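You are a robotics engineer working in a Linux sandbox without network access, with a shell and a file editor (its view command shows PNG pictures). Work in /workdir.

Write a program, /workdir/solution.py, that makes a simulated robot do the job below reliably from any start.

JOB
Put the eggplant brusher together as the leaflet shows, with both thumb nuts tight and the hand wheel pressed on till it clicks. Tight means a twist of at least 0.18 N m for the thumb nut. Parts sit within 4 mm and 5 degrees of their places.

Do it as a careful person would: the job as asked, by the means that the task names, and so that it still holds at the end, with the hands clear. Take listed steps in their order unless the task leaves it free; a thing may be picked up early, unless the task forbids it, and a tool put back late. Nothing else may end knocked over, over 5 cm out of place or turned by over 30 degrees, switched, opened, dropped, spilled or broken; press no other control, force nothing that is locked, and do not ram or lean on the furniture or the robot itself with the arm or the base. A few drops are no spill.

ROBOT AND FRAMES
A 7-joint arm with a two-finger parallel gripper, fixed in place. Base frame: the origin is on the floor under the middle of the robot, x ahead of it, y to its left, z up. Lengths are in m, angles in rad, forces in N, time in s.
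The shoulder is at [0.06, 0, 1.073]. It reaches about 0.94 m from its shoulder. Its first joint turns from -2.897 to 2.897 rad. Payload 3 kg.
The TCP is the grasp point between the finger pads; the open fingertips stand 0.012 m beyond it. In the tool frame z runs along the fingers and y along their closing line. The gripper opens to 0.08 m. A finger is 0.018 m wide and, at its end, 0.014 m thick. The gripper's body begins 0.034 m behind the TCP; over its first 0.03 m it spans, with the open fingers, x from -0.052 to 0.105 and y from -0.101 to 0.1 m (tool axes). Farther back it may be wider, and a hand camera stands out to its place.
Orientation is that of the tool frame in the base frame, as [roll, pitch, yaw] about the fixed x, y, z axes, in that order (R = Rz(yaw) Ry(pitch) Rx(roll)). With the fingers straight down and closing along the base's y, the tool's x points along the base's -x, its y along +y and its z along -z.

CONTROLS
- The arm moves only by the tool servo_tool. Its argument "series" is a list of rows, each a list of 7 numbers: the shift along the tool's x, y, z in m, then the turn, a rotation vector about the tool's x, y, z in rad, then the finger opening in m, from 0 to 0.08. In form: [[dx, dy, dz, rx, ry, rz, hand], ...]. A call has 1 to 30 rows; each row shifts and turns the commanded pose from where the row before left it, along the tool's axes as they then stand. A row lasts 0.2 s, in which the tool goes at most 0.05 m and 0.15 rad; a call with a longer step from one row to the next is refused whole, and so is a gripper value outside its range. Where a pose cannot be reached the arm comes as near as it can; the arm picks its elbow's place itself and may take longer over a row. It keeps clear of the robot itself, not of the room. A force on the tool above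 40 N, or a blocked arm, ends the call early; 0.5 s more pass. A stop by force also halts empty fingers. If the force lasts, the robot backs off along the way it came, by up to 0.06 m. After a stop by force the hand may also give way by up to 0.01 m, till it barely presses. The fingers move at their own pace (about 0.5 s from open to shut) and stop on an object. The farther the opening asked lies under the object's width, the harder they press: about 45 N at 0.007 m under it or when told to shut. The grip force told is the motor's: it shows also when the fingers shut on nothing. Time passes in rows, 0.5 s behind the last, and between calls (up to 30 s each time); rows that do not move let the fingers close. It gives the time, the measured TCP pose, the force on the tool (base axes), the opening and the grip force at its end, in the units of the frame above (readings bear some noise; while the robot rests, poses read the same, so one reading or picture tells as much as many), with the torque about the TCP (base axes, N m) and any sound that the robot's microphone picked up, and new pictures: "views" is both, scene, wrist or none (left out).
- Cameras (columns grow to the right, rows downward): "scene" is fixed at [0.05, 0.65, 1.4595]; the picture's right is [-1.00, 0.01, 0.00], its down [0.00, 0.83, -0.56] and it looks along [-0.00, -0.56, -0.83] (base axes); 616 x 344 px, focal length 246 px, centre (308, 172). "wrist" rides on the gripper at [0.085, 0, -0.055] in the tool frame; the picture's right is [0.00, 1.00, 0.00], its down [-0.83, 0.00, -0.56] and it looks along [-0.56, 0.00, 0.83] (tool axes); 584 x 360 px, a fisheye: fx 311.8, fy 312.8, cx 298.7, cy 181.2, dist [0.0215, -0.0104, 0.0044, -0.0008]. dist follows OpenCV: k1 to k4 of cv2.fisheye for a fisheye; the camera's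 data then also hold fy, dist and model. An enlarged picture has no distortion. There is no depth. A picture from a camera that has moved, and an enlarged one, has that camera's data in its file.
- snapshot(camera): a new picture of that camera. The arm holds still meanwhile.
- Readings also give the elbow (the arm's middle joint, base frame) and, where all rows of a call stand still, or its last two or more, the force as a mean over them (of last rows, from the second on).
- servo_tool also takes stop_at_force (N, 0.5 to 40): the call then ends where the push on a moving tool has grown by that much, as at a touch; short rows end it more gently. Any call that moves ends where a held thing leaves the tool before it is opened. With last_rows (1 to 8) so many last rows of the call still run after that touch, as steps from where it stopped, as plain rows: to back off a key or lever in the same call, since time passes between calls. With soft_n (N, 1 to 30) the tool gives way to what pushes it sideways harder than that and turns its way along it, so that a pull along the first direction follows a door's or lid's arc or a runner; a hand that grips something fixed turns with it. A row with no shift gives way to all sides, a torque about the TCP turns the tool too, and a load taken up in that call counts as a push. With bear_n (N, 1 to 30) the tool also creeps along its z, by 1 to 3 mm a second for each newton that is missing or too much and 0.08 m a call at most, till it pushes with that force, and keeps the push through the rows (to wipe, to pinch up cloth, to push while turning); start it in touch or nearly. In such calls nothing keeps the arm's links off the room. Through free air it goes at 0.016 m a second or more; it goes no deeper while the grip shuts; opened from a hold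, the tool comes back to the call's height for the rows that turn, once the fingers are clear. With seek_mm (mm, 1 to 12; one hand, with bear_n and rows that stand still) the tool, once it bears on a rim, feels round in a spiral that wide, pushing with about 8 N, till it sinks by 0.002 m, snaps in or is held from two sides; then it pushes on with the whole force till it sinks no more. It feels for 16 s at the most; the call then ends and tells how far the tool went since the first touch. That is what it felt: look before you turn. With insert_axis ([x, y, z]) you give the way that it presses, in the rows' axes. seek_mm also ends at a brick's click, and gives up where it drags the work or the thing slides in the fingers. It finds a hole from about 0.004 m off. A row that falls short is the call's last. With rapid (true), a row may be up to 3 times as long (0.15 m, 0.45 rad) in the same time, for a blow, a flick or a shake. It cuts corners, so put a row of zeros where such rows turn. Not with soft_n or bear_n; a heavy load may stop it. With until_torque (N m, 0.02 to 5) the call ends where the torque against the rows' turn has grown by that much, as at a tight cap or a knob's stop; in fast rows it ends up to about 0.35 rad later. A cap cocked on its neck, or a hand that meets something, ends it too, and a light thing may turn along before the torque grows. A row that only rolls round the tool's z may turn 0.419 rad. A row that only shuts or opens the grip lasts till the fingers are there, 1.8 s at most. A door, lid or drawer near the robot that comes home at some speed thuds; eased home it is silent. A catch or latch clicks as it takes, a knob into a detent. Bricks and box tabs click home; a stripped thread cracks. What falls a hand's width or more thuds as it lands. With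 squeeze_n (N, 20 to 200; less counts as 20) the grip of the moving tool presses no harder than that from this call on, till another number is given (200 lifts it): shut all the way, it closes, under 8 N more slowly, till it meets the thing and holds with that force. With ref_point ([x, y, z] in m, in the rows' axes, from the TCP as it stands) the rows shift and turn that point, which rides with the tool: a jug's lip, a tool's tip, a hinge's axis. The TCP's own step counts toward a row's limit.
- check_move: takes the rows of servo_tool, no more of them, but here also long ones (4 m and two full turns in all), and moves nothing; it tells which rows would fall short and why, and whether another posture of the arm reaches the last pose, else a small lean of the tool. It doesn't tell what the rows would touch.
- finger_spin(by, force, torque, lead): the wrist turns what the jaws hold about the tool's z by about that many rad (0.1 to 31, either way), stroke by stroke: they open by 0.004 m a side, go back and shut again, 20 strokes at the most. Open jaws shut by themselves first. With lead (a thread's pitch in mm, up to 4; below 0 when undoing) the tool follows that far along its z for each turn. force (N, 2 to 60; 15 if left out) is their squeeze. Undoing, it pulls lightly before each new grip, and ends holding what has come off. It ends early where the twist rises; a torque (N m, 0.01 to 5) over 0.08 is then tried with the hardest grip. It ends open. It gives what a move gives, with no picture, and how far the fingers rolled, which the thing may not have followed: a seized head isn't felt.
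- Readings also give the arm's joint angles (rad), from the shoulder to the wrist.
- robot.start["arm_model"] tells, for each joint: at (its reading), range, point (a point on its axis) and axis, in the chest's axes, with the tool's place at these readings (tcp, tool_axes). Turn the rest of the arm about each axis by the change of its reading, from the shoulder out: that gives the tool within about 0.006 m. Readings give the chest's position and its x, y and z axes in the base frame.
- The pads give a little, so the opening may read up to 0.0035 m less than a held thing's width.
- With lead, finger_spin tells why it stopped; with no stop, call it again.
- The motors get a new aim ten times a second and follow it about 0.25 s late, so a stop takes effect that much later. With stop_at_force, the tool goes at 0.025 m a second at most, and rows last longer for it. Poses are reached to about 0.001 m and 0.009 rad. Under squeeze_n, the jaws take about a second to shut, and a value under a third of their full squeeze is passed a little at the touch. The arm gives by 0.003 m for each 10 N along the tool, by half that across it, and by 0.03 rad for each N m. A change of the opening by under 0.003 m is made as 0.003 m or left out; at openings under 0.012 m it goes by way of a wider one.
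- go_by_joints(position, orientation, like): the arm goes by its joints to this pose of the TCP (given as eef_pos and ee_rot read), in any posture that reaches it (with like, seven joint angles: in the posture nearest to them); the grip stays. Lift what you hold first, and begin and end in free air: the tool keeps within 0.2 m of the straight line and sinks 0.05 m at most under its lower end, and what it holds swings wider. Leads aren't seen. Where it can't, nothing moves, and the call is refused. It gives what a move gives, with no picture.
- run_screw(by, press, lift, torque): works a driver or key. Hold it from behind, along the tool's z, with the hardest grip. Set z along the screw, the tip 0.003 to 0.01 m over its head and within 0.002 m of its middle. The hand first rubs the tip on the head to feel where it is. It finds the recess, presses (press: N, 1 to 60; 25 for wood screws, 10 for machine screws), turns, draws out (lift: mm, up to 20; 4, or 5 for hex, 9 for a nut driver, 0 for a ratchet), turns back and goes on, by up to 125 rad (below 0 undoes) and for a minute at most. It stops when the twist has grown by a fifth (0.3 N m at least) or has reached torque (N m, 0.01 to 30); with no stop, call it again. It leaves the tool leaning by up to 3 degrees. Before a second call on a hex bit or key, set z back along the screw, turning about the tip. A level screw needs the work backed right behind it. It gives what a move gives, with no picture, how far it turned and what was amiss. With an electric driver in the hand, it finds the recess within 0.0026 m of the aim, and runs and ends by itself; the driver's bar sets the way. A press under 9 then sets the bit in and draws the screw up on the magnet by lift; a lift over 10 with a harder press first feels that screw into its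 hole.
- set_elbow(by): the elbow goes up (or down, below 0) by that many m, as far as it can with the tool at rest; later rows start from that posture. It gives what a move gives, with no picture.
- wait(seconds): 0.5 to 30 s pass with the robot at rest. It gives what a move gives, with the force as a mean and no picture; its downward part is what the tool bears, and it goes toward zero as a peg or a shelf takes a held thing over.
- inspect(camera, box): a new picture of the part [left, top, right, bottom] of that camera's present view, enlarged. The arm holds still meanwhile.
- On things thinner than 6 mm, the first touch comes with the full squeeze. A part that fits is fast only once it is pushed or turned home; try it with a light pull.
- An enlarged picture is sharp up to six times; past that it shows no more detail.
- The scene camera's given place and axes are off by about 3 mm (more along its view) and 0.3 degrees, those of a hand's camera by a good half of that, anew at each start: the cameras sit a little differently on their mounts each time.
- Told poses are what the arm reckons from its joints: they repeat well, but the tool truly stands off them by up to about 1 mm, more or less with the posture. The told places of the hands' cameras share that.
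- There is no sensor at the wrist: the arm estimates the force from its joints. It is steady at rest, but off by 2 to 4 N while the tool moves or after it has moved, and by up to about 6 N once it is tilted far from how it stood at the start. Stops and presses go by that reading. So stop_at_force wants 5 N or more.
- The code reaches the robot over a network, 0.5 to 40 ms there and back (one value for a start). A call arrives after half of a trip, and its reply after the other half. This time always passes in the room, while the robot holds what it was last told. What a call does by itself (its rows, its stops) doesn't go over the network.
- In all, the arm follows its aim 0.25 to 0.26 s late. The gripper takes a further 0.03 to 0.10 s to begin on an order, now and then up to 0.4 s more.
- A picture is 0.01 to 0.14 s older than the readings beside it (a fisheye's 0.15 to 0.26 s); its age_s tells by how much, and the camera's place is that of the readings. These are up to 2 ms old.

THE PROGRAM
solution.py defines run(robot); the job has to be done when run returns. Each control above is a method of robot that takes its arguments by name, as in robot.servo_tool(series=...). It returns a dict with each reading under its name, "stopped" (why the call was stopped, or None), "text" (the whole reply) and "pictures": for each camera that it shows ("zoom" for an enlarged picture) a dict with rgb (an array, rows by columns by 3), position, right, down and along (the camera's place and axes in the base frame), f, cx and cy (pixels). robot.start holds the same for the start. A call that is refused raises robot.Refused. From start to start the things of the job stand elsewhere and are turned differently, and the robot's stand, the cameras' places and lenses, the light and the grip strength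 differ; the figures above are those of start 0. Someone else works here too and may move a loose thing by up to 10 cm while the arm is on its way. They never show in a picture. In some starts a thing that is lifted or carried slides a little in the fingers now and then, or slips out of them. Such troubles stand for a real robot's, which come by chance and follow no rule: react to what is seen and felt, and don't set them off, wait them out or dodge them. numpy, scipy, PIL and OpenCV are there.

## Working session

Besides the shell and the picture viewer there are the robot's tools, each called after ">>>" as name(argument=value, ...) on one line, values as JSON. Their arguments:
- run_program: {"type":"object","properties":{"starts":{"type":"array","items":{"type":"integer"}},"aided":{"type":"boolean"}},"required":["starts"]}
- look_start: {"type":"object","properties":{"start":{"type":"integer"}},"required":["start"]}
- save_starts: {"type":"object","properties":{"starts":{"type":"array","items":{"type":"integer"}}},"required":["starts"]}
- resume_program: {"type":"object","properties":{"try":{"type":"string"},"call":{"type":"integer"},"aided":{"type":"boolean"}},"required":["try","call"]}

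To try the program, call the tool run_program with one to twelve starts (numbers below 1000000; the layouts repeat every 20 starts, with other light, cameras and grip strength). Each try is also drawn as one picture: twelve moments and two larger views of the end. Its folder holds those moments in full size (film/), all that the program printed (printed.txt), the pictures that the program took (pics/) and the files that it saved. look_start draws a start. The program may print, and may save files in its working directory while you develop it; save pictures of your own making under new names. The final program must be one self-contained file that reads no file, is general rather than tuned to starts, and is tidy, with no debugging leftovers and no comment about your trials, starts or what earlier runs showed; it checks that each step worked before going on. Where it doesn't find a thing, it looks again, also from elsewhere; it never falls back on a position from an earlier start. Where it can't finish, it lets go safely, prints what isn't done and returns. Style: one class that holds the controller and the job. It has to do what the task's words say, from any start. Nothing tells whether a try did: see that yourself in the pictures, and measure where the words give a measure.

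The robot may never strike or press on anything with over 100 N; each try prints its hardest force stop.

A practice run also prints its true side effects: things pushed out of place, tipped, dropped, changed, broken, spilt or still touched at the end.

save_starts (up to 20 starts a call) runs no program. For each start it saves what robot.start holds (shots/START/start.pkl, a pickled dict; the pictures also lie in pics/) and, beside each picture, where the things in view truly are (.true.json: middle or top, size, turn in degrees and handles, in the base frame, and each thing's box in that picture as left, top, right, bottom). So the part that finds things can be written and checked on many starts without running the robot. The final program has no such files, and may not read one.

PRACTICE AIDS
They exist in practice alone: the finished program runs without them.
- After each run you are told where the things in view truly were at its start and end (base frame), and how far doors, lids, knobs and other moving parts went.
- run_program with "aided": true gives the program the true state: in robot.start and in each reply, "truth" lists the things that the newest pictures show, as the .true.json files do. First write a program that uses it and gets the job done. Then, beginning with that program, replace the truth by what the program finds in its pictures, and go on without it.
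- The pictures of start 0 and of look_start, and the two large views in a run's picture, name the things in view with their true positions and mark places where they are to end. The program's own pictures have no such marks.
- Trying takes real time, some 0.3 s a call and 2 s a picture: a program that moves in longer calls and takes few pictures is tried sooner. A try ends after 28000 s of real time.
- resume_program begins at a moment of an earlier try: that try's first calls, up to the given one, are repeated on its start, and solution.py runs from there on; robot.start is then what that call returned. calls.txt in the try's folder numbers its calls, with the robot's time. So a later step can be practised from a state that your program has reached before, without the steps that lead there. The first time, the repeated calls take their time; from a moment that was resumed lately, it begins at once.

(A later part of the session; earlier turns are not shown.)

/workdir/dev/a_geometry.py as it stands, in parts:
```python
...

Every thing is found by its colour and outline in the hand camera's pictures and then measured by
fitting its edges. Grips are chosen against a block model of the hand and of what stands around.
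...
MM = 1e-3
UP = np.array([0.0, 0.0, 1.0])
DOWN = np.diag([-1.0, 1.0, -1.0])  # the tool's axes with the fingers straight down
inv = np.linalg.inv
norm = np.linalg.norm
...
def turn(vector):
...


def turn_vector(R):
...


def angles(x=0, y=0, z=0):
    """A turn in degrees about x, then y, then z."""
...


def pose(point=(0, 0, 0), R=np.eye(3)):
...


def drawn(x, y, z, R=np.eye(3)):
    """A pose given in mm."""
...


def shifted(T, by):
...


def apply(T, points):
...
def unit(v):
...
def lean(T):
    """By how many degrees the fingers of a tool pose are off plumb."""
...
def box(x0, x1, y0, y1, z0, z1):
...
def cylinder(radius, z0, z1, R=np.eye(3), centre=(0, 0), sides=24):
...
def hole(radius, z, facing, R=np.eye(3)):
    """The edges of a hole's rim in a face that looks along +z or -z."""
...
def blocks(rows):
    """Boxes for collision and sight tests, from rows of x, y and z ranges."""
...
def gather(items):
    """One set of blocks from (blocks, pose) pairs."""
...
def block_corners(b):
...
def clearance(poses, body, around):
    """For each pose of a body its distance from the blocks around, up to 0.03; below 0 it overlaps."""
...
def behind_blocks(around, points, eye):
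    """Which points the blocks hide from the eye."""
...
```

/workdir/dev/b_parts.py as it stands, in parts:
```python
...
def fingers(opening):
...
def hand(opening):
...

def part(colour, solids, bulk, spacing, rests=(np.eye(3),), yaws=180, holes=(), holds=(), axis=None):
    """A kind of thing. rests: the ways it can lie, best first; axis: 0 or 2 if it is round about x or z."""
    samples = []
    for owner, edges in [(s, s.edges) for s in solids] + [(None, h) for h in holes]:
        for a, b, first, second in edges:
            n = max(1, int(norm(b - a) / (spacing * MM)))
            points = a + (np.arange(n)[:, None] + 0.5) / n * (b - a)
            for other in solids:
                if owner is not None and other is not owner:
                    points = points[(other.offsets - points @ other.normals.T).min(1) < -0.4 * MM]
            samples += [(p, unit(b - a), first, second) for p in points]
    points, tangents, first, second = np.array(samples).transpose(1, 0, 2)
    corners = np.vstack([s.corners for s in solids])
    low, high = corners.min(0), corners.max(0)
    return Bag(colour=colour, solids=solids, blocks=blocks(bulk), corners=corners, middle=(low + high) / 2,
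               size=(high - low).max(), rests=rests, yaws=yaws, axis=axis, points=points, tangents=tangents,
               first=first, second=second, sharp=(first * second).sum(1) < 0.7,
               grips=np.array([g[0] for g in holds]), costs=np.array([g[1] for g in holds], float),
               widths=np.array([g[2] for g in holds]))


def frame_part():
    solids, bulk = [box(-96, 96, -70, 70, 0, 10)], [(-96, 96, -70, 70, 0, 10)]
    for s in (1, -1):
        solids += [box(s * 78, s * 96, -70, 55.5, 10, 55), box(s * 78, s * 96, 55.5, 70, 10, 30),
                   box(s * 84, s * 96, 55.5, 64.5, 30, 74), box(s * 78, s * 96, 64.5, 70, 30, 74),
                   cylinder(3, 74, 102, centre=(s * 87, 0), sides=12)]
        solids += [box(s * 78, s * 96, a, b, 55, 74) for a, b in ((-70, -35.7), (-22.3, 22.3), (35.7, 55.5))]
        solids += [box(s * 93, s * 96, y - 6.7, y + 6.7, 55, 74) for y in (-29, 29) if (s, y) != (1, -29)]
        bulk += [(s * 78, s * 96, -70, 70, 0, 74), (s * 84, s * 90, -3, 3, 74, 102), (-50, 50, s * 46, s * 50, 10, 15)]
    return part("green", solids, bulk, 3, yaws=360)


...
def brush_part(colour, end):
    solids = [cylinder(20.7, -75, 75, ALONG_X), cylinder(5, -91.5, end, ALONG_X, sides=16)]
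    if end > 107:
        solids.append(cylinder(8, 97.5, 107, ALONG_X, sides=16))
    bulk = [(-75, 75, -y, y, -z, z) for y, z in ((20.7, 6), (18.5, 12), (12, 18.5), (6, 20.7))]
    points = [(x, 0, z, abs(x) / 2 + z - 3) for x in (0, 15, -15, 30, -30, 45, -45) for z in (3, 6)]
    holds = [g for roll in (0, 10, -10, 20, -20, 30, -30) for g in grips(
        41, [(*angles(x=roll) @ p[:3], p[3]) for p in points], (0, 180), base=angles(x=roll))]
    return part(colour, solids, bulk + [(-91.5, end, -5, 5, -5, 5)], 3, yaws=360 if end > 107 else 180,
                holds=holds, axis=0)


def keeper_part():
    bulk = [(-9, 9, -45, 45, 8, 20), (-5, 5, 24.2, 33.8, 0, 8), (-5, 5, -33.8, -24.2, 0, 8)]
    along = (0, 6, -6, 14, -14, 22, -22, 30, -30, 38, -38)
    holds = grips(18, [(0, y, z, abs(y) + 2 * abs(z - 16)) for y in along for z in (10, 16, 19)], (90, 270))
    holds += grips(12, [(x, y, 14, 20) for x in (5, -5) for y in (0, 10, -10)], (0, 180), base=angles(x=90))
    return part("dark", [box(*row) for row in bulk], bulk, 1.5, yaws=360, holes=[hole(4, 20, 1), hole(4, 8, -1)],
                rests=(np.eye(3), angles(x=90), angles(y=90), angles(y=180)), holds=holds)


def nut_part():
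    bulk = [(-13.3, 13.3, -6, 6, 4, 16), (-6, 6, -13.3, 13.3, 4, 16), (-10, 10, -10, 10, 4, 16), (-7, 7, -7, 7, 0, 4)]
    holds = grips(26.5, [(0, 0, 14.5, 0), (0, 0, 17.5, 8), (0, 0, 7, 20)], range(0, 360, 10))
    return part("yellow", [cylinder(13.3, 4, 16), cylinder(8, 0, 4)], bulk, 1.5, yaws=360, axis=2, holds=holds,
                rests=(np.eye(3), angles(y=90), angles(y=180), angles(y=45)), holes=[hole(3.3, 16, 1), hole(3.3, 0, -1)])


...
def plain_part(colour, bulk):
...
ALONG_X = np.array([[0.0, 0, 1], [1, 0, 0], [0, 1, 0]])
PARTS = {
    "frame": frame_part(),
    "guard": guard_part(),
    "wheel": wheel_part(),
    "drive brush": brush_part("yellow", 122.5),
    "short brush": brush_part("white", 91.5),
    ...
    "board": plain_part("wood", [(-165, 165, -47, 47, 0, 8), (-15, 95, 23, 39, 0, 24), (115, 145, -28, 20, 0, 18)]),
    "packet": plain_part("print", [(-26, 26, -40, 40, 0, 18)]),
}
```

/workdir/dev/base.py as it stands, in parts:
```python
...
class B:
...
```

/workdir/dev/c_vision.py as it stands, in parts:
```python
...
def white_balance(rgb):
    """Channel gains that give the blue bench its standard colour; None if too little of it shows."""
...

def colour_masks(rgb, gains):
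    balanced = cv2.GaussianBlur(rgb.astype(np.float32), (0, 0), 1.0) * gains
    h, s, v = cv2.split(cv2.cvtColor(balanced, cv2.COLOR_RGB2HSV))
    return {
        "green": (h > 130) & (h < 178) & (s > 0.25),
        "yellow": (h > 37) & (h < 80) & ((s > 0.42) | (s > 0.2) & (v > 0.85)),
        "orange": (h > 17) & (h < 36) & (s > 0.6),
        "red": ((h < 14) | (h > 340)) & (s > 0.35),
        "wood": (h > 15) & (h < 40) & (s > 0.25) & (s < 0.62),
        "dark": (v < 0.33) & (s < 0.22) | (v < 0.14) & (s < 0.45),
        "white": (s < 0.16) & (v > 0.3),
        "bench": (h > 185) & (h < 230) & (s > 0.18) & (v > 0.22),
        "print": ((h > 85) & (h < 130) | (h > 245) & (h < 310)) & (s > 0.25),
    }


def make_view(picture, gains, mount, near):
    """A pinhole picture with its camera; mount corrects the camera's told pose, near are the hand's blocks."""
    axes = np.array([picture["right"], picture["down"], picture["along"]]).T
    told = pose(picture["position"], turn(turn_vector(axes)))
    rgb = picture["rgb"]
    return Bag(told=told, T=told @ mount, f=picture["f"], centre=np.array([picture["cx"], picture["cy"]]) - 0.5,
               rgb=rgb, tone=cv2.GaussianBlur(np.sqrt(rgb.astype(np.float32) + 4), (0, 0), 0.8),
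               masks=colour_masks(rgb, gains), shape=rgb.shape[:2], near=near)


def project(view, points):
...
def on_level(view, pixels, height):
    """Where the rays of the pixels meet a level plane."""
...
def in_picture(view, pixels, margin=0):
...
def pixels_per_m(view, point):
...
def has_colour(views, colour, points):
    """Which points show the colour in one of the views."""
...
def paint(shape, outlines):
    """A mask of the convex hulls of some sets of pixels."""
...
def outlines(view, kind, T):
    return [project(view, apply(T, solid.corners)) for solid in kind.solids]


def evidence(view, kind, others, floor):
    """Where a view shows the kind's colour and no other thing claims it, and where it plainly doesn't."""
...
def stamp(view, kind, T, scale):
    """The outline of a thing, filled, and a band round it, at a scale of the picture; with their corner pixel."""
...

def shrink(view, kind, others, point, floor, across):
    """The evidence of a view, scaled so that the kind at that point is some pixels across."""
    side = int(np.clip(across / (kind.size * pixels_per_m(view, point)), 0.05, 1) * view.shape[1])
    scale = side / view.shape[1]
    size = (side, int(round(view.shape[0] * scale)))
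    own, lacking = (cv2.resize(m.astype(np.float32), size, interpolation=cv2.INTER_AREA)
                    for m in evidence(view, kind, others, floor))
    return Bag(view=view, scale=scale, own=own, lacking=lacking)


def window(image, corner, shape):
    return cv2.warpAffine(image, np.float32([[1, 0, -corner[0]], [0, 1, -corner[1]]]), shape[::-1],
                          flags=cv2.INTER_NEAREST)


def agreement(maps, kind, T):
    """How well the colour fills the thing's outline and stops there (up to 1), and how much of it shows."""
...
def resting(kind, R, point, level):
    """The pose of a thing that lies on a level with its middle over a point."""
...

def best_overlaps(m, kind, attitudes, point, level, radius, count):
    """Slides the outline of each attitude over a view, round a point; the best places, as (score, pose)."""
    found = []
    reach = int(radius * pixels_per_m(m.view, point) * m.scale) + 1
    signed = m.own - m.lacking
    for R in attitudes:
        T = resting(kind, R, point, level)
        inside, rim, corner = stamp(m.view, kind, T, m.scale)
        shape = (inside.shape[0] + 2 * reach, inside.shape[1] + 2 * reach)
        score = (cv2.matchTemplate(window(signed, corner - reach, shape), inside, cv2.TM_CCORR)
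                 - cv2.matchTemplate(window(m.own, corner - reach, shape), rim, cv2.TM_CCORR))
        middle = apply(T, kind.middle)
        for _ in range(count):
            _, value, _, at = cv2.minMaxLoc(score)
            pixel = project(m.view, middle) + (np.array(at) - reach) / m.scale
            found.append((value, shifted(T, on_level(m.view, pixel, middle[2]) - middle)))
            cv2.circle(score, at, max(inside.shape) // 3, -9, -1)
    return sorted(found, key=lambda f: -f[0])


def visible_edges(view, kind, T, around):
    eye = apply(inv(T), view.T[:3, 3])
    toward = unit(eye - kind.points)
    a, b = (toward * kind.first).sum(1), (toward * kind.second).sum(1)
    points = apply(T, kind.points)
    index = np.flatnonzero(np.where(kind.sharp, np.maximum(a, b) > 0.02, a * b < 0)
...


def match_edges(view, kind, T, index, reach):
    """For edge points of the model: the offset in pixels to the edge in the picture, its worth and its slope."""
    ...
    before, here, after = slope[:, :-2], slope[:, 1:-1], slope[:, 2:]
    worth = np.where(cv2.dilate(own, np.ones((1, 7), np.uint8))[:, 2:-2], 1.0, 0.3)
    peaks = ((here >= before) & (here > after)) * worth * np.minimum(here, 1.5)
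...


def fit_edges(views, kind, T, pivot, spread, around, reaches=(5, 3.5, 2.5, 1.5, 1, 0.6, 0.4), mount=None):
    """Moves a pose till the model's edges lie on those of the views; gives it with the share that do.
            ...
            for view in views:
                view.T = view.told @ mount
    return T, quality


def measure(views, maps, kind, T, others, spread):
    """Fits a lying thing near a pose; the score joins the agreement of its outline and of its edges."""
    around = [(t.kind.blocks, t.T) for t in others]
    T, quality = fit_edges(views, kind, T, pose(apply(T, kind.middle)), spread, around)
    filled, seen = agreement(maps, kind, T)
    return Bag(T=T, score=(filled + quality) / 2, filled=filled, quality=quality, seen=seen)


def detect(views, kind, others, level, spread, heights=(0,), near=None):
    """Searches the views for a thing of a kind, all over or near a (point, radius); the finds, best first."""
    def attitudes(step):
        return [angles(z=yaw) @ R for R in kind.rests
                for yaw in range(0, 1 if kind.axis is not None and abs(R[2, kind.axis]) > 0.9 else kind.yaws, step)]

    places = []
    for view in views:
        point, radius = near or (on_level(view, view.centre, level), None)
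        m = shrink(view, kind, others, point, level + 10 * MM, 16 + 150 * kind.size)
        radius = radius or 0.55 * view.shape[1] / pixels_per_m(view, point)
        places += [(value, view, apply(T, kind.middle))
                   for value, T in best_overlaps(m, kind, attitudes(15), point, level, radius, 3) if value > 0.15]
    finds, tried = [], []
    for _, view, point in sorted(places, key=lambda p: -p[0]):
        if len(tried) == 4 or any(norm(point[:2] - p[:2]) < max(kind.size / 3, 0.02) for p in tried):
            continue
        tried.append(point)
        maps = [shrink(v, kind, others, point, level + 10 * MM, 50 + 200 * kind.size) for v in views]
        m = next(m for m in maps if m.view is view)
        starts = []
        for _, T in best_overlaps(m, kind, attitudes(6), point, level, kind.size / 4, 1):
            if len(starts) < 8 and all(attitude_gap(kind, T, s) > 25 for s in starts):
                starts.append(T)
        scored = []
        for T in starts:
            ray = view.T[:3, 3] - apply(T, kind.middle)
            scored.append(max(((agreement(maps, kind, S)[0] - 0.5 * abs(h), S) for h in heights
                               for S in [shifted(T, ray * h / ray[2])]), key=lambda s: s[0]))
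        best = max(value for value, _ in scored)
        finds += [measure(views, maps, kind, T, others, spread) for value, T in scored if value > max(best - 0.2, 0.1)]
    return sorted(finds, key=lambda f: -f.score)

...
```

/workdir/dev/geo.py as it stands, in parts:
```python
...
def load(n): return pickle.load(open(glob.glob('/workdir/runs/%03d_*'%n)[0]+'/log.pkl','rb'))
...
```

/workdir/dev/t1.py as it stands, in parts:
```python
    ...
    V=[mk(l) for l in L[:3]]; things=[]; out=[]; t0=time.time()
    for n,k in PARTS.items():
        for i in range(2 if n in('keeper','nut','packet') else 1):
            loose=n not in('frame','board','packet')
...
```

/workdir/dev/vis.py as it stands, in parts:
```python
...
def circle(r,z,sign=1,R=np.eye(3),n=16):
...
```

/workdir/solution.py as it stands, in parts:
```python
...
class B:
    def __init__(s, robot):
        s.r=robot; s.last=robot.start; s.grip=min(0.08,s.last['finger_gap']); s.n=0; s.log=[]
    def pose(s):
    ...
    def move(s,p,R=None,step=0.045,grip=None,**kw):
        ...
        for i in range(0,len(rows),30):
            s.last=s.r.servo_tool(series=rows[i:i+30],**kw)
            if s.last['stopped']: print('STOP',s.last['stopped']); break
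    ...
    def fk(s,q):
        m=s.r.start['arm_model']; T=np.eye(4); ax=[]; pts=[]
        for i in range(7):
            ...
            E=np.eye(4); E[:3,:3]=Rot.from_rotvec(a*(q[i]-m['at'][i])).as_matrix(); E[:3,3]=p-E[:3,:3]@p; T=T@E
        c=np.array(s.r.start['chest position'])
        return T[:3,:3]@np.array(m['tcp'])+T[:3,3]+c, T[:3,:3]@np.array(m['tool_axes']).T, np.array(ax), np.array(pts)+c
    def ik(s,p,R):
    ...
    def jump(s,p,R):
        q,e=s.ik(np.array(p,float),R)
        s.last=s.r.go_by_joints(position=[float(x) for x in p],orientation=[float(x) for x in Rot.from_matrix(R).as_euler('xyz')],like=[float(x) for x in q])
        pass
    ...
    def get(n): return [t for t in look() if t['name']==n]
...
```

View /workdir/v/a.png

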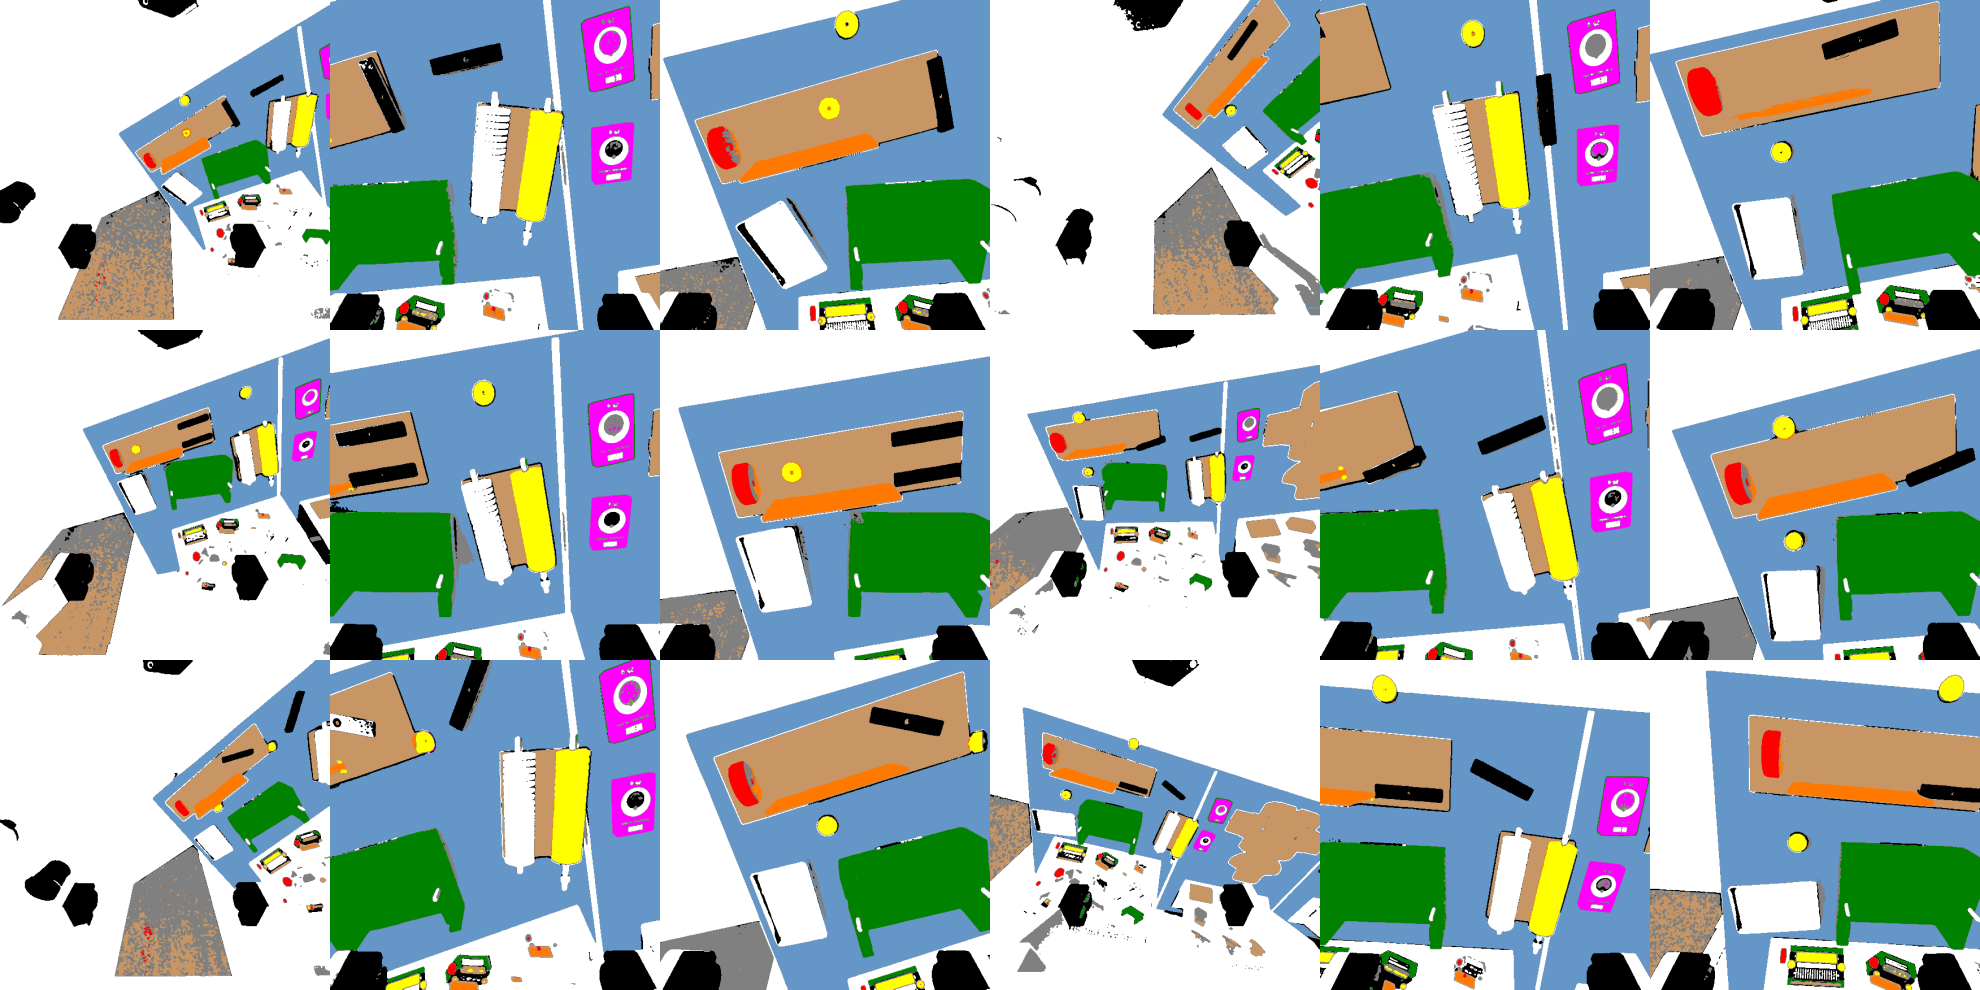

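```bash
cd /workdir; python3 - <<'E'
s=open('dev/c_vision.py').read()
a=s.index('def colour_masks'); b=s.index('def make_view')
s=s[:a]+'''def colour_masks(rgb, gains):
    balanced = cv2.GaussianBlur(rgb.astype(np.float32), (0, 0), 1.0) * gains
    h, s, v = cv2.split(cv2.cvtColor(balanced, cv2.COLOR_RGB2HSV))
    printed = np.uint8(((h > 85) & (h < 130) | (h > 245) & (h < 310)) & (s > 0.25))
    cv2.drawContours(printed, cv2.findContours(printed, cv2.RETR_EXTERNAL, cv2.CHAIN_APPROX_SIMPLE)[0], -1, 1, -1)
    return {
        "green": (h > 130) & (h < 180) & (s > 0.25),
        "yellow": (h > 37) & (h < 85) & ((s > 0.42) | (s > 0.2) & (v > 0.85)),
        "orange": (h > 20) & (h < 37) & (s > 0.6),
        "red": ((h < 12) | (h > 340)) & (s > 0.3) | (h < 20) & (s > 0.55),
        "wood": (h > 15) & (h < 42) & (s > 0.22) & (s < 0.62),
        "dark": (v < 0.42) & (s < 0.17) | (v < 0.25) & (s < 0.25) | (v < 0.15) & (s < 0.45),
        "white": (s < 0.17) & (v > 0.25),
        "bench": (h > 185) & (h < 230) & (s > 0.18) & (v > 0.22),
        "print": printed > 0,
    }


'''+s[b:]
a=s.index('def best_overlaps'); b=s.index('def visible_edges')
s=s[:a]+'''def best_overlaps(m, kind, point, level, radius):
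    """Slides the outline of each way of lying over a view, round a point; (score, pose) of each, best first."""
    found = []
    reach = int(radius * pixels_per_m(m.view, point) * m.scale) + 1
    signed = m.own - m.lacking
    for rest in kind.rests:
        upright = kind.axis is not None and abs(rest[2, kind.axis]) > 0.9
        for yaw in range(0, 1 if upright else kind.yaws, 20 if kind.size < 0.03 else 6):
            T = resting(kind, angles(z=yaw) @ rest, point, level)
            inside, rim, corner = stamp(m.view, kind, T, m.scale)
            shape = (inside.shape[0] + 2 * reach, inside.shape[1] + 2 * reach)
            score = (cv2.matchTemplate(window(signed, corner - reach, shape), inside, cv2.TM_CCORR)
                     - cv2.matchTemplate(window(m.own, corner - reach, shape), rim, cv2.TM_CCORR))
            _, value, _, at = cv2.minMaxLoc(score)
            middle = apply(T, kind.middle)
            pixel = project(m.view, middle) + (np.array(at) - reach) / m.scale
            found.append((value + favour(kind, T), shifted(T, on_level(m.view, pixel, middle[2]) - middle)))
    return sorted(found, key=lambda f: -f[0])


def favour(kind, T):
    """A thing most likely lies its usual way."""
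    return 0.05 * (T[2, 2] > 0.95 or kind.axis == 0 and abs(T[2, 0]) < 0.2)


def attitude_gap(kind, A, B):
    """The angle in degrees between two poses of a thing; a round thing's own spin doesn't count."""
    if kind.axis is None:
        return np.degrees(norm(turn_vector(A[:3, :3].T @ B[:3, :3])))
    return np.degrees(np.arccos(np.clip(A[:3, kind.axis] @ B[:3, kind.axis], -1, 1)))


'''+s[b:]
a=s.index('def measure(')
s=s[:a]+'''def measure(views, maps, kind, T, others, spread):
    """Fits a lying thing near a pose; the score joins the agreement of its outline and of its edges."""
    around = [(t.kind.blocks, t.T) for t in others]
    T, quality = fit_edges(views, kind, T, pose(apply(T, kind.middle)), spread, around)
    filled, seen = agreement(maps, kind, T)
    return Bag(T=T, score=(filled + quality) / 2 + favour(kind, T), filled=filled, quality=quality, seen=seen)


def colour_patches(m, kind, level):
    """Where a view shows most of the kind's colour on the bench, as (amount, map, point)."""
    width = max(3, int(0.6 * kind.size * m.scale * pixels_per_m(m.view, on_level(m.view, m.view.centre, level))))
    own = m.own * cv2.resize(np.float32(m.view.field), m.own.shape[::-1])
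    amount = cv2.blur(own, (width, width), borderType=cv2.BORDER_CONSTANT)
    for _ in range(3):
        _, value, _, at = cv2.minMaxLoc(amount)
        cv2.circle(amount, at, int(1.3 * width), 0, -1)
        if value > 0.04:
            yield value, m, on_level(m.view, np.array(at) / m.scale, level + kind.height / 2)


def detect(views, kind, others, level, spread, heights=(0,), near=None):
    """Searches the views for a thing of a kind, anywhere or near a point; the finds, best first."""
    maps = [shrink(v, kind, others, level) for v in views]
    patches = sorted((p for m in maps for p in colour_patches(m, kind, level)), key=lambda p: -p[0])
    tried, starts = [], []
    for _, m, point in patches:
        if near is not None and norm((point - near)[:2]) > 0.03 + kind.size / 2:
            continue
        if len(tried) == 6 or sum(norm(point - p) < kind.size / 2 for p in tried) > 1:
            continue
        tried.append(point)
        overlaps, chosen = best_overlaps(m, kind, point, level, kind.size / 2), []
        for value, T in overlaps:
            if len(chosen) < 8 and value > max(overlaps[0][0] - 0.2, 0) and all(
                    attitude_gap(kind, T, other) > 30 for other in chosen):
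                chosen.append(T)
        for T in chosen:
            ray = m.view.T[:3, 3] - apply(T, kind.middle)
            starts.append(max(((agreement(maps, kind, S)[0] + favour(kind, S) - 0.5 * abs(h), S) for h in heights
                               for S in [shifted(T, ray * h / ray[2])]), key=lambda s: s[0]))
    starts.sort(key=lambda s: -s[0])
    finds = [measure(views, maps, kind, T, others, spread)
             for value, T in starts[:6] if value > max(starts[0][0] - 0.2, 0.1)]
    return sorted(finds, key=lambda f: -f.score)


def bench_outline(views, level):
    """The convex outline of the blue bench top, as far as the views show it."""
    points = []
    for view in views:
        v, u = np.nonzero(cv2.erode(np.uint8(view.masks["bench"]), np.ones((7, 7), np.uint8))[::2, ::2])
        points.append(on_level(view, np.c_[u, v] * 2.0, level)[:, :2])
    return cv2.convexHull(np.float32(np.vstack(points)))[:, 0]


def find_leaflet(views, centre, back):
    """The pose of the leaflet's lower edge: a white strip with bench before it, behind the centre."""
    best = 0, None
    for skew in np.arange(-12, 12.1, 1.5):
        R = angles(z=skew) @ np.c_[np.cross(back, UP), back, UP]
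        x, y = np.meshgrid(np.arange(-0.5, 0.5, 0.005), np.arange(0.05, 0.4, 0.002))
        points = centre + np.dstack([x, y, 0 * x]) @ R.T
        edge = has_colour(views, "bench", points)[:-3] & has_colour(views, "white", points)[3:]
        _, value, _, (i, j) = cv2.minMaxLoc(cv2.blur(np.float32(edge), (85, 3), borderType=cv2.BORDER_CONSTANT))
        if value > best[0]:
            best = value, pose(points[j + 2, i], R)
    return best[1] if best[0] > 0.25 else None

'''
a=s.index('def shrink'); b=s.index('def window')
s=s[:a]+'''def shrink(view, kind, others, level):
    """The evidence of a view, scaled down to what the kind's size calls for."""
    across = kind.size * pixels_per_m(view, on_level(view, view.centre, level))
    side = int(np.clip((45 + 150 * kind.size) / across, 0.1, 1) * view.shape[1])
    scale = side / view.shape[1]
    size = (side, int(round(view.shape[0] * scale)))
    own, lacking = (cv2.resize(m.astype(np.float32), size, interpolation=cv2.INTER_AREA)
                    for m in evidence(view, kind, others, level + 10 * MM))
    return Bag(view=view, scale=scale, own=own, lacking=lacking)


'''+s[b:]
s=s.replace("shape=rgb.shape[:2], near=near)","shape=rgb.shape[:2], near=near, field=np.ones(rgb.shape[:2], bool))")
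open('dev/c_vision.py','w').write(s)
s=open('dev/b_parts.py').read()
s=s.replace("size=(high - low).max(), rests","size=(high - low).max(), height=(high - low)[2], rests")
s=s.replace('''    "packet": plain_part("print", [(-26, 26, -40, 40, 0, 18)]),
}
''','''    "packet": plain_part("print", [(-26, 26, -40, 40, 0, 18)]),
}
LEAFLET = plain_part("paper", [(-215, 215, 0, 6, 0, 315)])
''')
open('dev/b_parts.py','w').write(s)
s=open('dev/t1.py').read()
s=s.replace("for n,k in PARTS.items():\n        for i","""hull=bench_outline(V,0.74); fr=[t for t in TR if 'frame' in t['name']][0]['centre']; g=[t for t in TR if 'guard' in t['name']][0]
    back=angles(z=g['yaw'])[:,1]; lf=find_leaflet(V,np.array([*fr[:2],0.74]),back); lt=[t for t in TR if 'brusher leaflet' in t['name']]
    if lt: out.append(str(np.round(apply(inv(lf),lt[0]['centre'])*1000)))
    for v in V: v.field=paint(v.shape,[project(v,np.c_[hull,np.full(len(hull),0.75)])])&~paint(v.shape,outlines(v,LEAFLET,lf@pose(R=angles(x=-30))))
    for n,k in PARTS.items():
        for i""")
open('dev/t1.py','w').write(s)
E
python3 -m cProfile -s tottime dev/t1.py | cut -c1-330 | head -28
```

```text
load 1.4049403667449951 {'frame': (1118, 0), 'guard': (336, 936), 'wheel': (496, 3744), 'drive brush': (1648, 5096), 'short brush': (1440, 5096), 'pan': (352, 1768), 'keeper': (440, 2028), 'nut': (392, 2808), 'board': (340, 0), 'packet': (116, 0)}
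101 15s [  0.  94. 133.]|fra 1 0.84/0.80|gua 1 0.69/0.92|whe 3 0.86/0.87|dri 2 0.63/0.62 alt0.64|sho 3 0.78/0.77|pan 7 0.73/0.70|kee 2 0.54/0.80|kee 2 0.65/0.64|nut 3 0.68/0.94|nut 2 0.36/0.91|boa 2 0.87/0.91|pac 3 0.82/0.92|pac 3 0.81/0.89
103 14s [ -1.  93. 133.]|fra 1 0.85/0.72|gua 2 0.64/0.83|whe 4 0.87/0.78|dri 1 0.65/0.68 alt0.66|sho 1 0.70/0.83 alt0.56|pan 4 0.62/0.69|kee 2 0.62/0.78|kee 3 0.55/0.80|nut 3 0.65/0.76|nut 1 0.65/0.61 T37|boa 2 0.90/0.90|pac 1 0.64/0.87|pac 3 0.66/0.82
106 14s [  3.  94. 133.]|fra 1 0.85/0.83|gua 2 0.55/0.83|whe 1 0.86/0.86|dri 2 0.70/0.66 alt0.69 T15|sho 2 0.82/0.78|pan 1 0.75/0.75|kee 2 0.71/0.74|kee 1 0.67/0.80|nut 1 0.79/1.00|nut 2 0.70/0.77 T42|boa 1 0.87/0.88|pac 1 0.87/0.95|pac 2 0.88/0.89
108 11s [ -3.  93. 133.]|fra 2 0.84/0.75|gua 2 0.74/0.91|whe 1 0.80/0.84|dri 10 0.62/0.62 alt0.65|sho 2 0.71/0.77|pan 5 0.82/0.68 alt0.46|kee 1 0.67/0.96|kee 2 0.61/0.89|nut 1 0.79/0.77 T41|nut 3 0.52/0.77 T20|boa 1 0.87/0.76|pac 2 0.88/0.99|pac 2 0.89/0.92
109 10s [-17.  94. 133.]|fra 3 0.85/0.76|gua 3 0.70/0.97|whe 5 0.82/0.86|dri 3 0.68/0.62 alt0.66|sho 4 0.80/0.81|pan 8 0.77/0.75|kee 3 0.69/0.95|kee 3 0.66/0.86|nut 5 0.67/1.00|nut 4 0.67/0.69 T45|boa 3 0.85/0.95|pac 3 0.82/0.94|pac 3 0.84/0.81
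111 12s [-19.  96. 133.]|fra 2 0.85/0.74|gua 1 0.58/0.85|whe 3 0.86/0.87|dri 2 0.66/0.66 alt0.69|sho 0 0.78/0.87|pan 1 0.68/0.76|kee 2 0.71/0.89|kee 1 0.69/0.64|nut 3 0.77/0.91|nut 6 0.55/0.58 T93|boa 3 0.85/0.77|pac 2 0.85/0.92|pac 1 0.82/0.89
112 12s [  1.  96. 133.]|fra 2 0.86/0.80|gua 1 0.69/0.89|whe 1 0.87/0.85|dri 2 0.69/0.64 alt0.67|sho 0 0.79/0.79|pan 6 0.87/0.87|kee 2 0.77/0.66 T180|kee 2 0.59/0.72|nut 1 0.65/0.98|nut 0 0.27/0.46 T91|boa 1 0.89/0.95|pac 2 0.90/0.96|pac 2 0.89/0.89
114 14s [  2.  93. 133.]|fra 2 0.84/0.78|gua 2 0.69/0.97|whe 4 0.79/0.89|dri 4 0.69/0.61 alt0.65|sho 2 0.79/0.77|pan 4 0.73/0.69 alt0.51|kee 2 0.65/0.81|kee 2 0.64/0.88|nut 2 0.66/0.93|nut 2 0.55/0.94|boa 2 0.86/0.91|pac 2 0.88/0.94|pac 1 0.86/0.91
115 13s [  5.  92. 133.]|fra 3 0.86/0.74|gua 3 0.65/0.94|whe 4 0.86/0.88|dri 2 0.67/0.61 alt0.64|sho 4 0.82/0.81|pan 3 0.82/0.77|kee 3 0.71/0.94|kee 3 0.64/0.81|nut 2 0.75/0.97|nut 6 0.64/0.65 T88|boa 3 0.86/0.93|pac 2 0.88/0.97|pac 2 0.88/0.82
117 13s [ -2.  92. 133.]|fra 4 0.84/0.83|gua 5 0.71/0.93|whe 5 0.86/0.91|dri 6 0.73/0.76|sho 0 0.70/0.78 alt0.68|pan 6 0.65/0.76 alt0.65|kee 5 0.71/0.82|kee 4 0.67/0.85|nut 4 0.65/0.95|nut 3 0.69/0.75 T38|boa 5 0.87/0.87|pac 4 0.78/0.95|pac 3 0.78/0.90
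         18407930 function calls (18257974 primitive calls) in 129.500 seconds

   Ordered by: internal time

   ncalls  tottime  percall  cumtime  percall filename:lineno(function)
   107404   58.089    0.001   58.089    0.001 {matchTemplate}
   656894    6.337    0.000    6.337    0.000 {method 'reduce' of 'numpy.ufunc' objects}
   173428    5.778    0.000    5.778    0.000 {warpAffine}
   363462    5.367    0.000    5.367    0.000 <string>:325(project)
    86714    4.589    0.000   22.112    0.000 <string>:378(stamp)
    10854    3.094    0.000    3.094    0.000 {built-in method numpy._core._multiarray_umath.c_einsum}
   497977    2.992    0.000    3.091    0.000 <string>:53(apply)
      708    2.414    0.003   90.086    0.127 <string>:425(best_overlaps)
     9579    2.380    0.000    7.400    0.001 <string>:468(match_edges)
    64056    2.376    0.000    2.978    0.000 <string>:31(angles)
    96293    1.911    0.000    1.911    0.000 {dilate}
    87554    1.810    0.000    5.878    0.000 <string>:356(paint)
```

```bash
cd /workdir; python3 - <<'E'
s=open('dev/c_vision.py').read()
a=s.index('def best_overlaps'); b=s.index('def favour')
s=s[:a]+'''def best_overlap(m, kind, R, point, level, radius):
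    """Slides the outline of a thing that lies turned by R over a view, round a point; the best (score, pose)."""
    T = resting(kind, R, point, level)
    reach = int(radius * pixels_per_m(m.view, point) * m.scale) + 2
    inside, rim, corner = stamp(m.view, kind, T, m.scale)
    own, lacking = (window(image, corner - reach, tuple(np.add(inside.shape, 2 * reach))) for image in (m.own, m.lacking))
    score = cv2.matchTemplate(own - lacking, inside, cv2.TM_CCORR) - cv2.matchTemplate(own, rim, cv2.TM_CCORR)
    _, value, _, at = cv2.minMaxLoc(score)
    middle = apply(T, kind.middle)
    pixel = project(m.view, middle) + (np.array(at) - reach) / m.scale
    return value + favour(kind, T), shifted(T, on_level(m.view, pixel, middle[2]) - middle)


def likely_poses(m, kind, point, level):
    """Distinct poses round a point whose outlines suit a view."""
    found = sorted((best_overlap(m, kind, angles(z=yaw) @ rest, point, level, kind.size / 2) for rest in kind.rests
                    for yaw in range(0, 1 if kind.axis is not None and abs(rest[2, kind.axis]) > 0.9 else kind.yaws, 18)),
                   key=lambda f: -f[0])
    chosen = []
    for value, T in found:
        if len(chosen) < 8 and value > max(found[0][0] - 0.25, 0) and all(attitude_gap(kind, T, c) > 40 for c in chosen):
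            chosen.append(max((best_overlap(m, kind, angles(z=yaw) @ T[:3, :3], apply(T, kind.middle), level, kind.size / 10)
                               for yaw in (-8, -4, 0, 4, 8)), key=lambda f: f[0])[1])
    return chosen


'''+s[b:]
a=s.index('        overlaps, chosen = best_overlaps'); b=s.index('            ray = m.view.T')
s=s[:a]+"        for T in likely_poses(m, kind, point, level):\n"+s[b:]
s=s.replace("for solid in kind.solids]\n\n\ndef evidence","for solid in kind.painted]\n\n\ndef evidence")
s=s.replace("worth = np.where(cv2.dilate(own, np.ones((1, 7), np.uint8))[:, 2:-2], 1.0, 0.3)","worth = np.where(cv2.dilate(own, np.ones((1, 7), np.uint8))[:, 2:-2] | kind.bare[index, None], 1.0, 0.3)")
s=s.replace('''                view.T = view.told @ mount
    return T, quality
''','''                view.T = view.told @ mount
    return unspun(kind, T, pivot @ local), quality


def unspun(kind, T, like):
    """A round thing's pose without the spin about its own axis that it has against another pose."""
    if kind.axis is None:
        return T
    old, new = like[:3, kind.axis], T[:3, kind.axis]
    return pose(T[:3, 3], turn(unit(np.cross(old, new)) * np.radians(attitude_gap(kind, like, T))) @ like[:3, :3])


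def edge_support(views, kind, T, around):
    """Edges of the model that the views show, less those that they lack."""
    total = 0.0
    for view in views:
        index = visible_edges(view, kind, T, around)
        if len(index):
            reach = max(2.0, 0.8 * MM * pixels_per_m(view, T[:3, 3]))
            _, offset, worth, _ = match_edges(view, kind, T, index, reach)
            total += (worth * (np.abs(offset) < reach) - 0.4).sum()
    return total
''')
s=s.replace('''    filled, seen = agreement(maps, kind, T)
    return Bag(T=T, score''','''    filled, seen = agreement(maps, kind, T)
    return Bag(T=T, score''')
s=s.replace('''    return sorted(finds, key=lambda f: -f.score)
''','''    if not finds:
        return None
    best = max(finds, key=lambda f: f.score)
    if kind.twin is not None:
        around = [(t.kind.blocks, t.T) for t in others]
        if edge_support(views, kind, best.T @ kind.twin, around) > edge_support(views, kind, best.T, around):
            best = measure(views, maps, kind, best.T @ kind.twin, others, spread)
    return best
''').replace("anywhere or near a point; the finds, best first.","anywhere or near a point; the best find, if any.")
open('dev/c_vision.py','w').write(s)

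s=open('dev/b_parts.py').read()
a=s.index('def part('); b=s.index('def frame_part')
s=s[:a]+'''def part(colour, painted, bulk, spacing, steel=(), holes=(), rests=(np.eye(3),), yaws=180, axis=None, twin=None, holds=()):
    """A kind of thing: its solids (painted in its colour, or bare steel), its blocks and its edge points.

    rests: the ways it can lie, best first. axis: 0 or 2 if it is round about its x or z.
    twin: the turn that makes it look almost the same. holds: its grips.
    """
    solids = list(painted) + list(steel)
    samples, bare = [], []
    for owner, edges in [(s, s.edges) for s in solids] + [(None, h) for h in holes]:
        for a, b, first, second in edges:
            n = max(1, int(norm(b - a) / (spacing * MM)))
            points = a + (np.arange(n)[:, None] + 0.5) / n * (b - a)
            for other in solids:
                if owner is not None and other is not owner:
                    points = points[(other.offsets - points @ other.normals.T).min(1) < -0.4 * MM]
            samples += [(p, unit(b - a), first, second) for p in points]
            bare += [any(owner is s for s in steel)] * len(points)
    points, tangents, first, second = np.array(samples).transpose(1, 0, 2)
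    corners = np.vstack([s.corners for s in solids])
    low, high = corners.min(0), corners.max(0)
    return Bag(colour=colour, solids=solids, painted=painted, blocks=blocks(bulk), corners=corners,
               middle=(low + high) / 2, size=(high - low).max(), height=(high - low)[2],
               rests=rests, yaws=yaws, axis=axis, twin=twin, points=points, tangents=tangents, bare=np.array(bare),
               first=first, second=second, sharp=(first * second).sum(1) < 0.7,
               grips=np.array([g[0] for g in holds]), costs=np.array([g[1] for g in holds], float),
               widths=np.array([g[2] for g in holds]))


'''+s[b:]
s=s.replace(''', box(s * 78, s * 96, 64.5, 70, 30, 74),
                   cylinder(3, 74, 102, centre=(s * 87, 0), sides=12)]''',''', box(s * 78, s * 96, 64.5, 70, 30, 74)]''')
s=s.replace('''    return part("green", solids, bulk, 3, yaws=360)''','''    studs = [cylinder(3, 74, 102, centre=(x, 0), sides=12) for x in (87, -87)]
    return part("green", solids, bulk, 3, steel=studs, twin=pose(R=angles(z=180)))''')
s=s.replace('''    solids = [cylinder(20.7, -75, 75, ALONG_X), cylinder(5, -91.5, end, ALONG_X, sides=16)]
    if end > 107:
        solids.append(cylinder(8, 97.5, 107, ALONG_X, sides=16))
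''','''    driven = end > 107
    steel = [cylinder(5, -91.5, end, ALONG_X, sides=16)] + [cylinder(8, 97.5, 107, ALONG_X, sides=16)] * driven
''')
s=s.replace('''    return part(colour, solids, bulk + [(-91.5, end, -5, 5, -5, 5)], 3, yaws=360 if end > 107 else 180,
                holds=holds, axis=0)''','''    return part(colour, [cylinder(20.7, -75, 75, ALONG_X)], bulk + [(-91.5, end, -5, 5, -5, 5)], 3, steel=steel,
                axis=0, twin=pose(R=angles(z=180)) if driven else None, holds=holds)''')
s=s.replace("angles(y=180)), holds=holds)","angles(y=180)),\n                twin=drawn(0, 0, 28, angles(y=180)), holds=holds)")
s=s.replace("holes=[hole(3.3, 16, 1), hole(3.3, 0, -1)])","\n                holes=[hole(3.3, 16, 1), hole(3.3, 0, -1)], twin=drawn(0, 0, 20, angles(y=180)))").replace("angles(y=45)), \n","angles(y=45)),\n")
s=s.replace("                holds=holds, axis=0)\n\n\ndef guard","                axis=0, twin=drawn(19, 0, 0, angles(z=180)), holds=holds)\n\n\ndef guard")
s+='''

def seat(name, kind, point, turns, depth, way=(0, 0, -1)):
    """A place on the frame: the poses that a part may take there, and the way and depth by which it goes in."""
    return Bag(name=name, kind=PARTS[kind], poses=np.array([drawn(*point, R) for R in turns]),
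               depth=depth * MM, way=np.array(way, float))


EITHER_WAY = [angles(z=0), angles(z=180)]
ROLLED = [angles(x=a) for a in range(-40, 41, 10)]
SEATS = [
    seat("dirt pan", "pan", (0, 0, 10), EITHER_WAY, 6),
    seat("drive brush", "drive brush", (0, -29, 60), ROLLED, 19),
    seat("short brush", "short brush", (0, 29, 60), [a @ b for a, b in product(EITHER_WAY, ROLLED)], 19),
    seat("right keeper", "keeper", (87, 0, 66), EITHER_WAY, 28),
    seat("left keeper", "keeper", (-87, 0, 66), EITHER_WAY, 28),
    seat("right thumb nut", "nut", (87, 0, 86), [angles(z=a) for a in range(0, 360, 30)], 16),
    seat("left thumb nut", "nut", (-87, 0, 86), [angles(z=a) for a in range(0, 360, 30)], 16),
    seat("hand wheel", "wheel", (107.5, -29, 60), [angles(x=a) for a in range(0, 360, 15)], 15, way=(-1, 0, 0)),
    seat("splash guard", "guard", (0, 60, 30), EITHER_WAY, 44),
]
KIT = ["frame", "guard", "board", "wheel", "drive brush", "short brush", "pan", "keeper", "keeper", "nut", "nut",
       "packet", "packet"]

'''
open('dev/b_parts.py','w').write(s)
E
cat > dev/d_job.py <<'E'

# ---------------------------------------------------------------- the controller and the job

USUAL_BENCH = 0.74  # only where the search begins; the height is then measured
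TRAVEL = 0.15  # the hand and its load cross the bench this high
ELBOW_BEND = 0.66  # the elbow never stretches straighter than this
FOUND = 0.52  # the score from which a fit counts as the thing
LOOSE = (8, 8, 6, 15, 15, 10)  # spreads of a fit: mm along, degrees about x, y, z
LEVEL = (8, 8, 0.5, 0.1, 0.1, 5)
KNOWN = (2, 2, 1, 2, 2, 2)


class Setback(Exception):
    """A step went wrong in a way that a new look and another try may mend."""


class Assembler:
    def __init__(self, robot):
        self.robot = robot
        self.state = robot.start
        self.aim = self.tool
        self.opening = min(self.state["finger_gap"], 0.08)
        self.arm = robot.start["arm_model"]
        self.chest = np.array(robot.start["chest position"])
        self.shoulder = self.chest + self.arm["point"][1]
        self.lens = robot.start["pictures"]["wrist"]
        axes = np.array([self.lens["right"], self.lens["down"], self.lens["along"]]).T
        self.camera = inv(self.tool) @ pose(self.lens["position"], turn(turn_vector(axes)))
        self.mount = np.eye(4)
        self.gains = None
        self.bench = USUAL_BENCH
        self.outline = None
        self.things = [Bag(name=name, kind=PARTS[name], T=None, seat=None, home=None, failures=0) for name in KIT]
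        self.frame, self.guard, self.board = self.things[:3]
        self.leaflet = Bag(name="leaflet", kind=LEAFLET, T=None)
        self.fixtures = []
        self.held = None
        self.hold = None

    # ------------------------------------------------------------ moving the arm

    @property
    def tool(self):
        return pose(self.state["eef_pos"], Rotation.from_euler("xyz", self.state["ee_rot"]).as_matrix())

    def call(self, control, **arguments):
        self.state = getattr(self.robot, control)(**arguments)
        if self.held and self.state["finger_gap"] < self.hold.gap - max(0.004, 0.2 * self.hold.gap):
            self.aim = self.tool
            self.lose_hold()
        return self.state["stopped"]

    def lose_hold(self):
        thing, self.held = self.held, None
        thing.T = None
        raise Setback(f"the {thing.name} slipped out of the fingers")

    def glide(self, target, step=0.04, **options):
        """Moves the tool straight to a pose; tells whether it got there without a stop."""
        start = self.aim
        way, swing = target[:3, 3] - start[:3, 3], turn_vector(start[:3, :3].T @ target[:3, :3])
        count = int(max(norm(way) / step, norm(swing) / 0.13)) + 1
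        for first in range(0, count, 30):
            rows = []
            for i in range(first, min(first + 30, count)):
                share = (i + 1) / count
                change = inv(self.aim) @ pose(start[:3, 3] + share * way, start[:3, :3] @ turn(share * swing))
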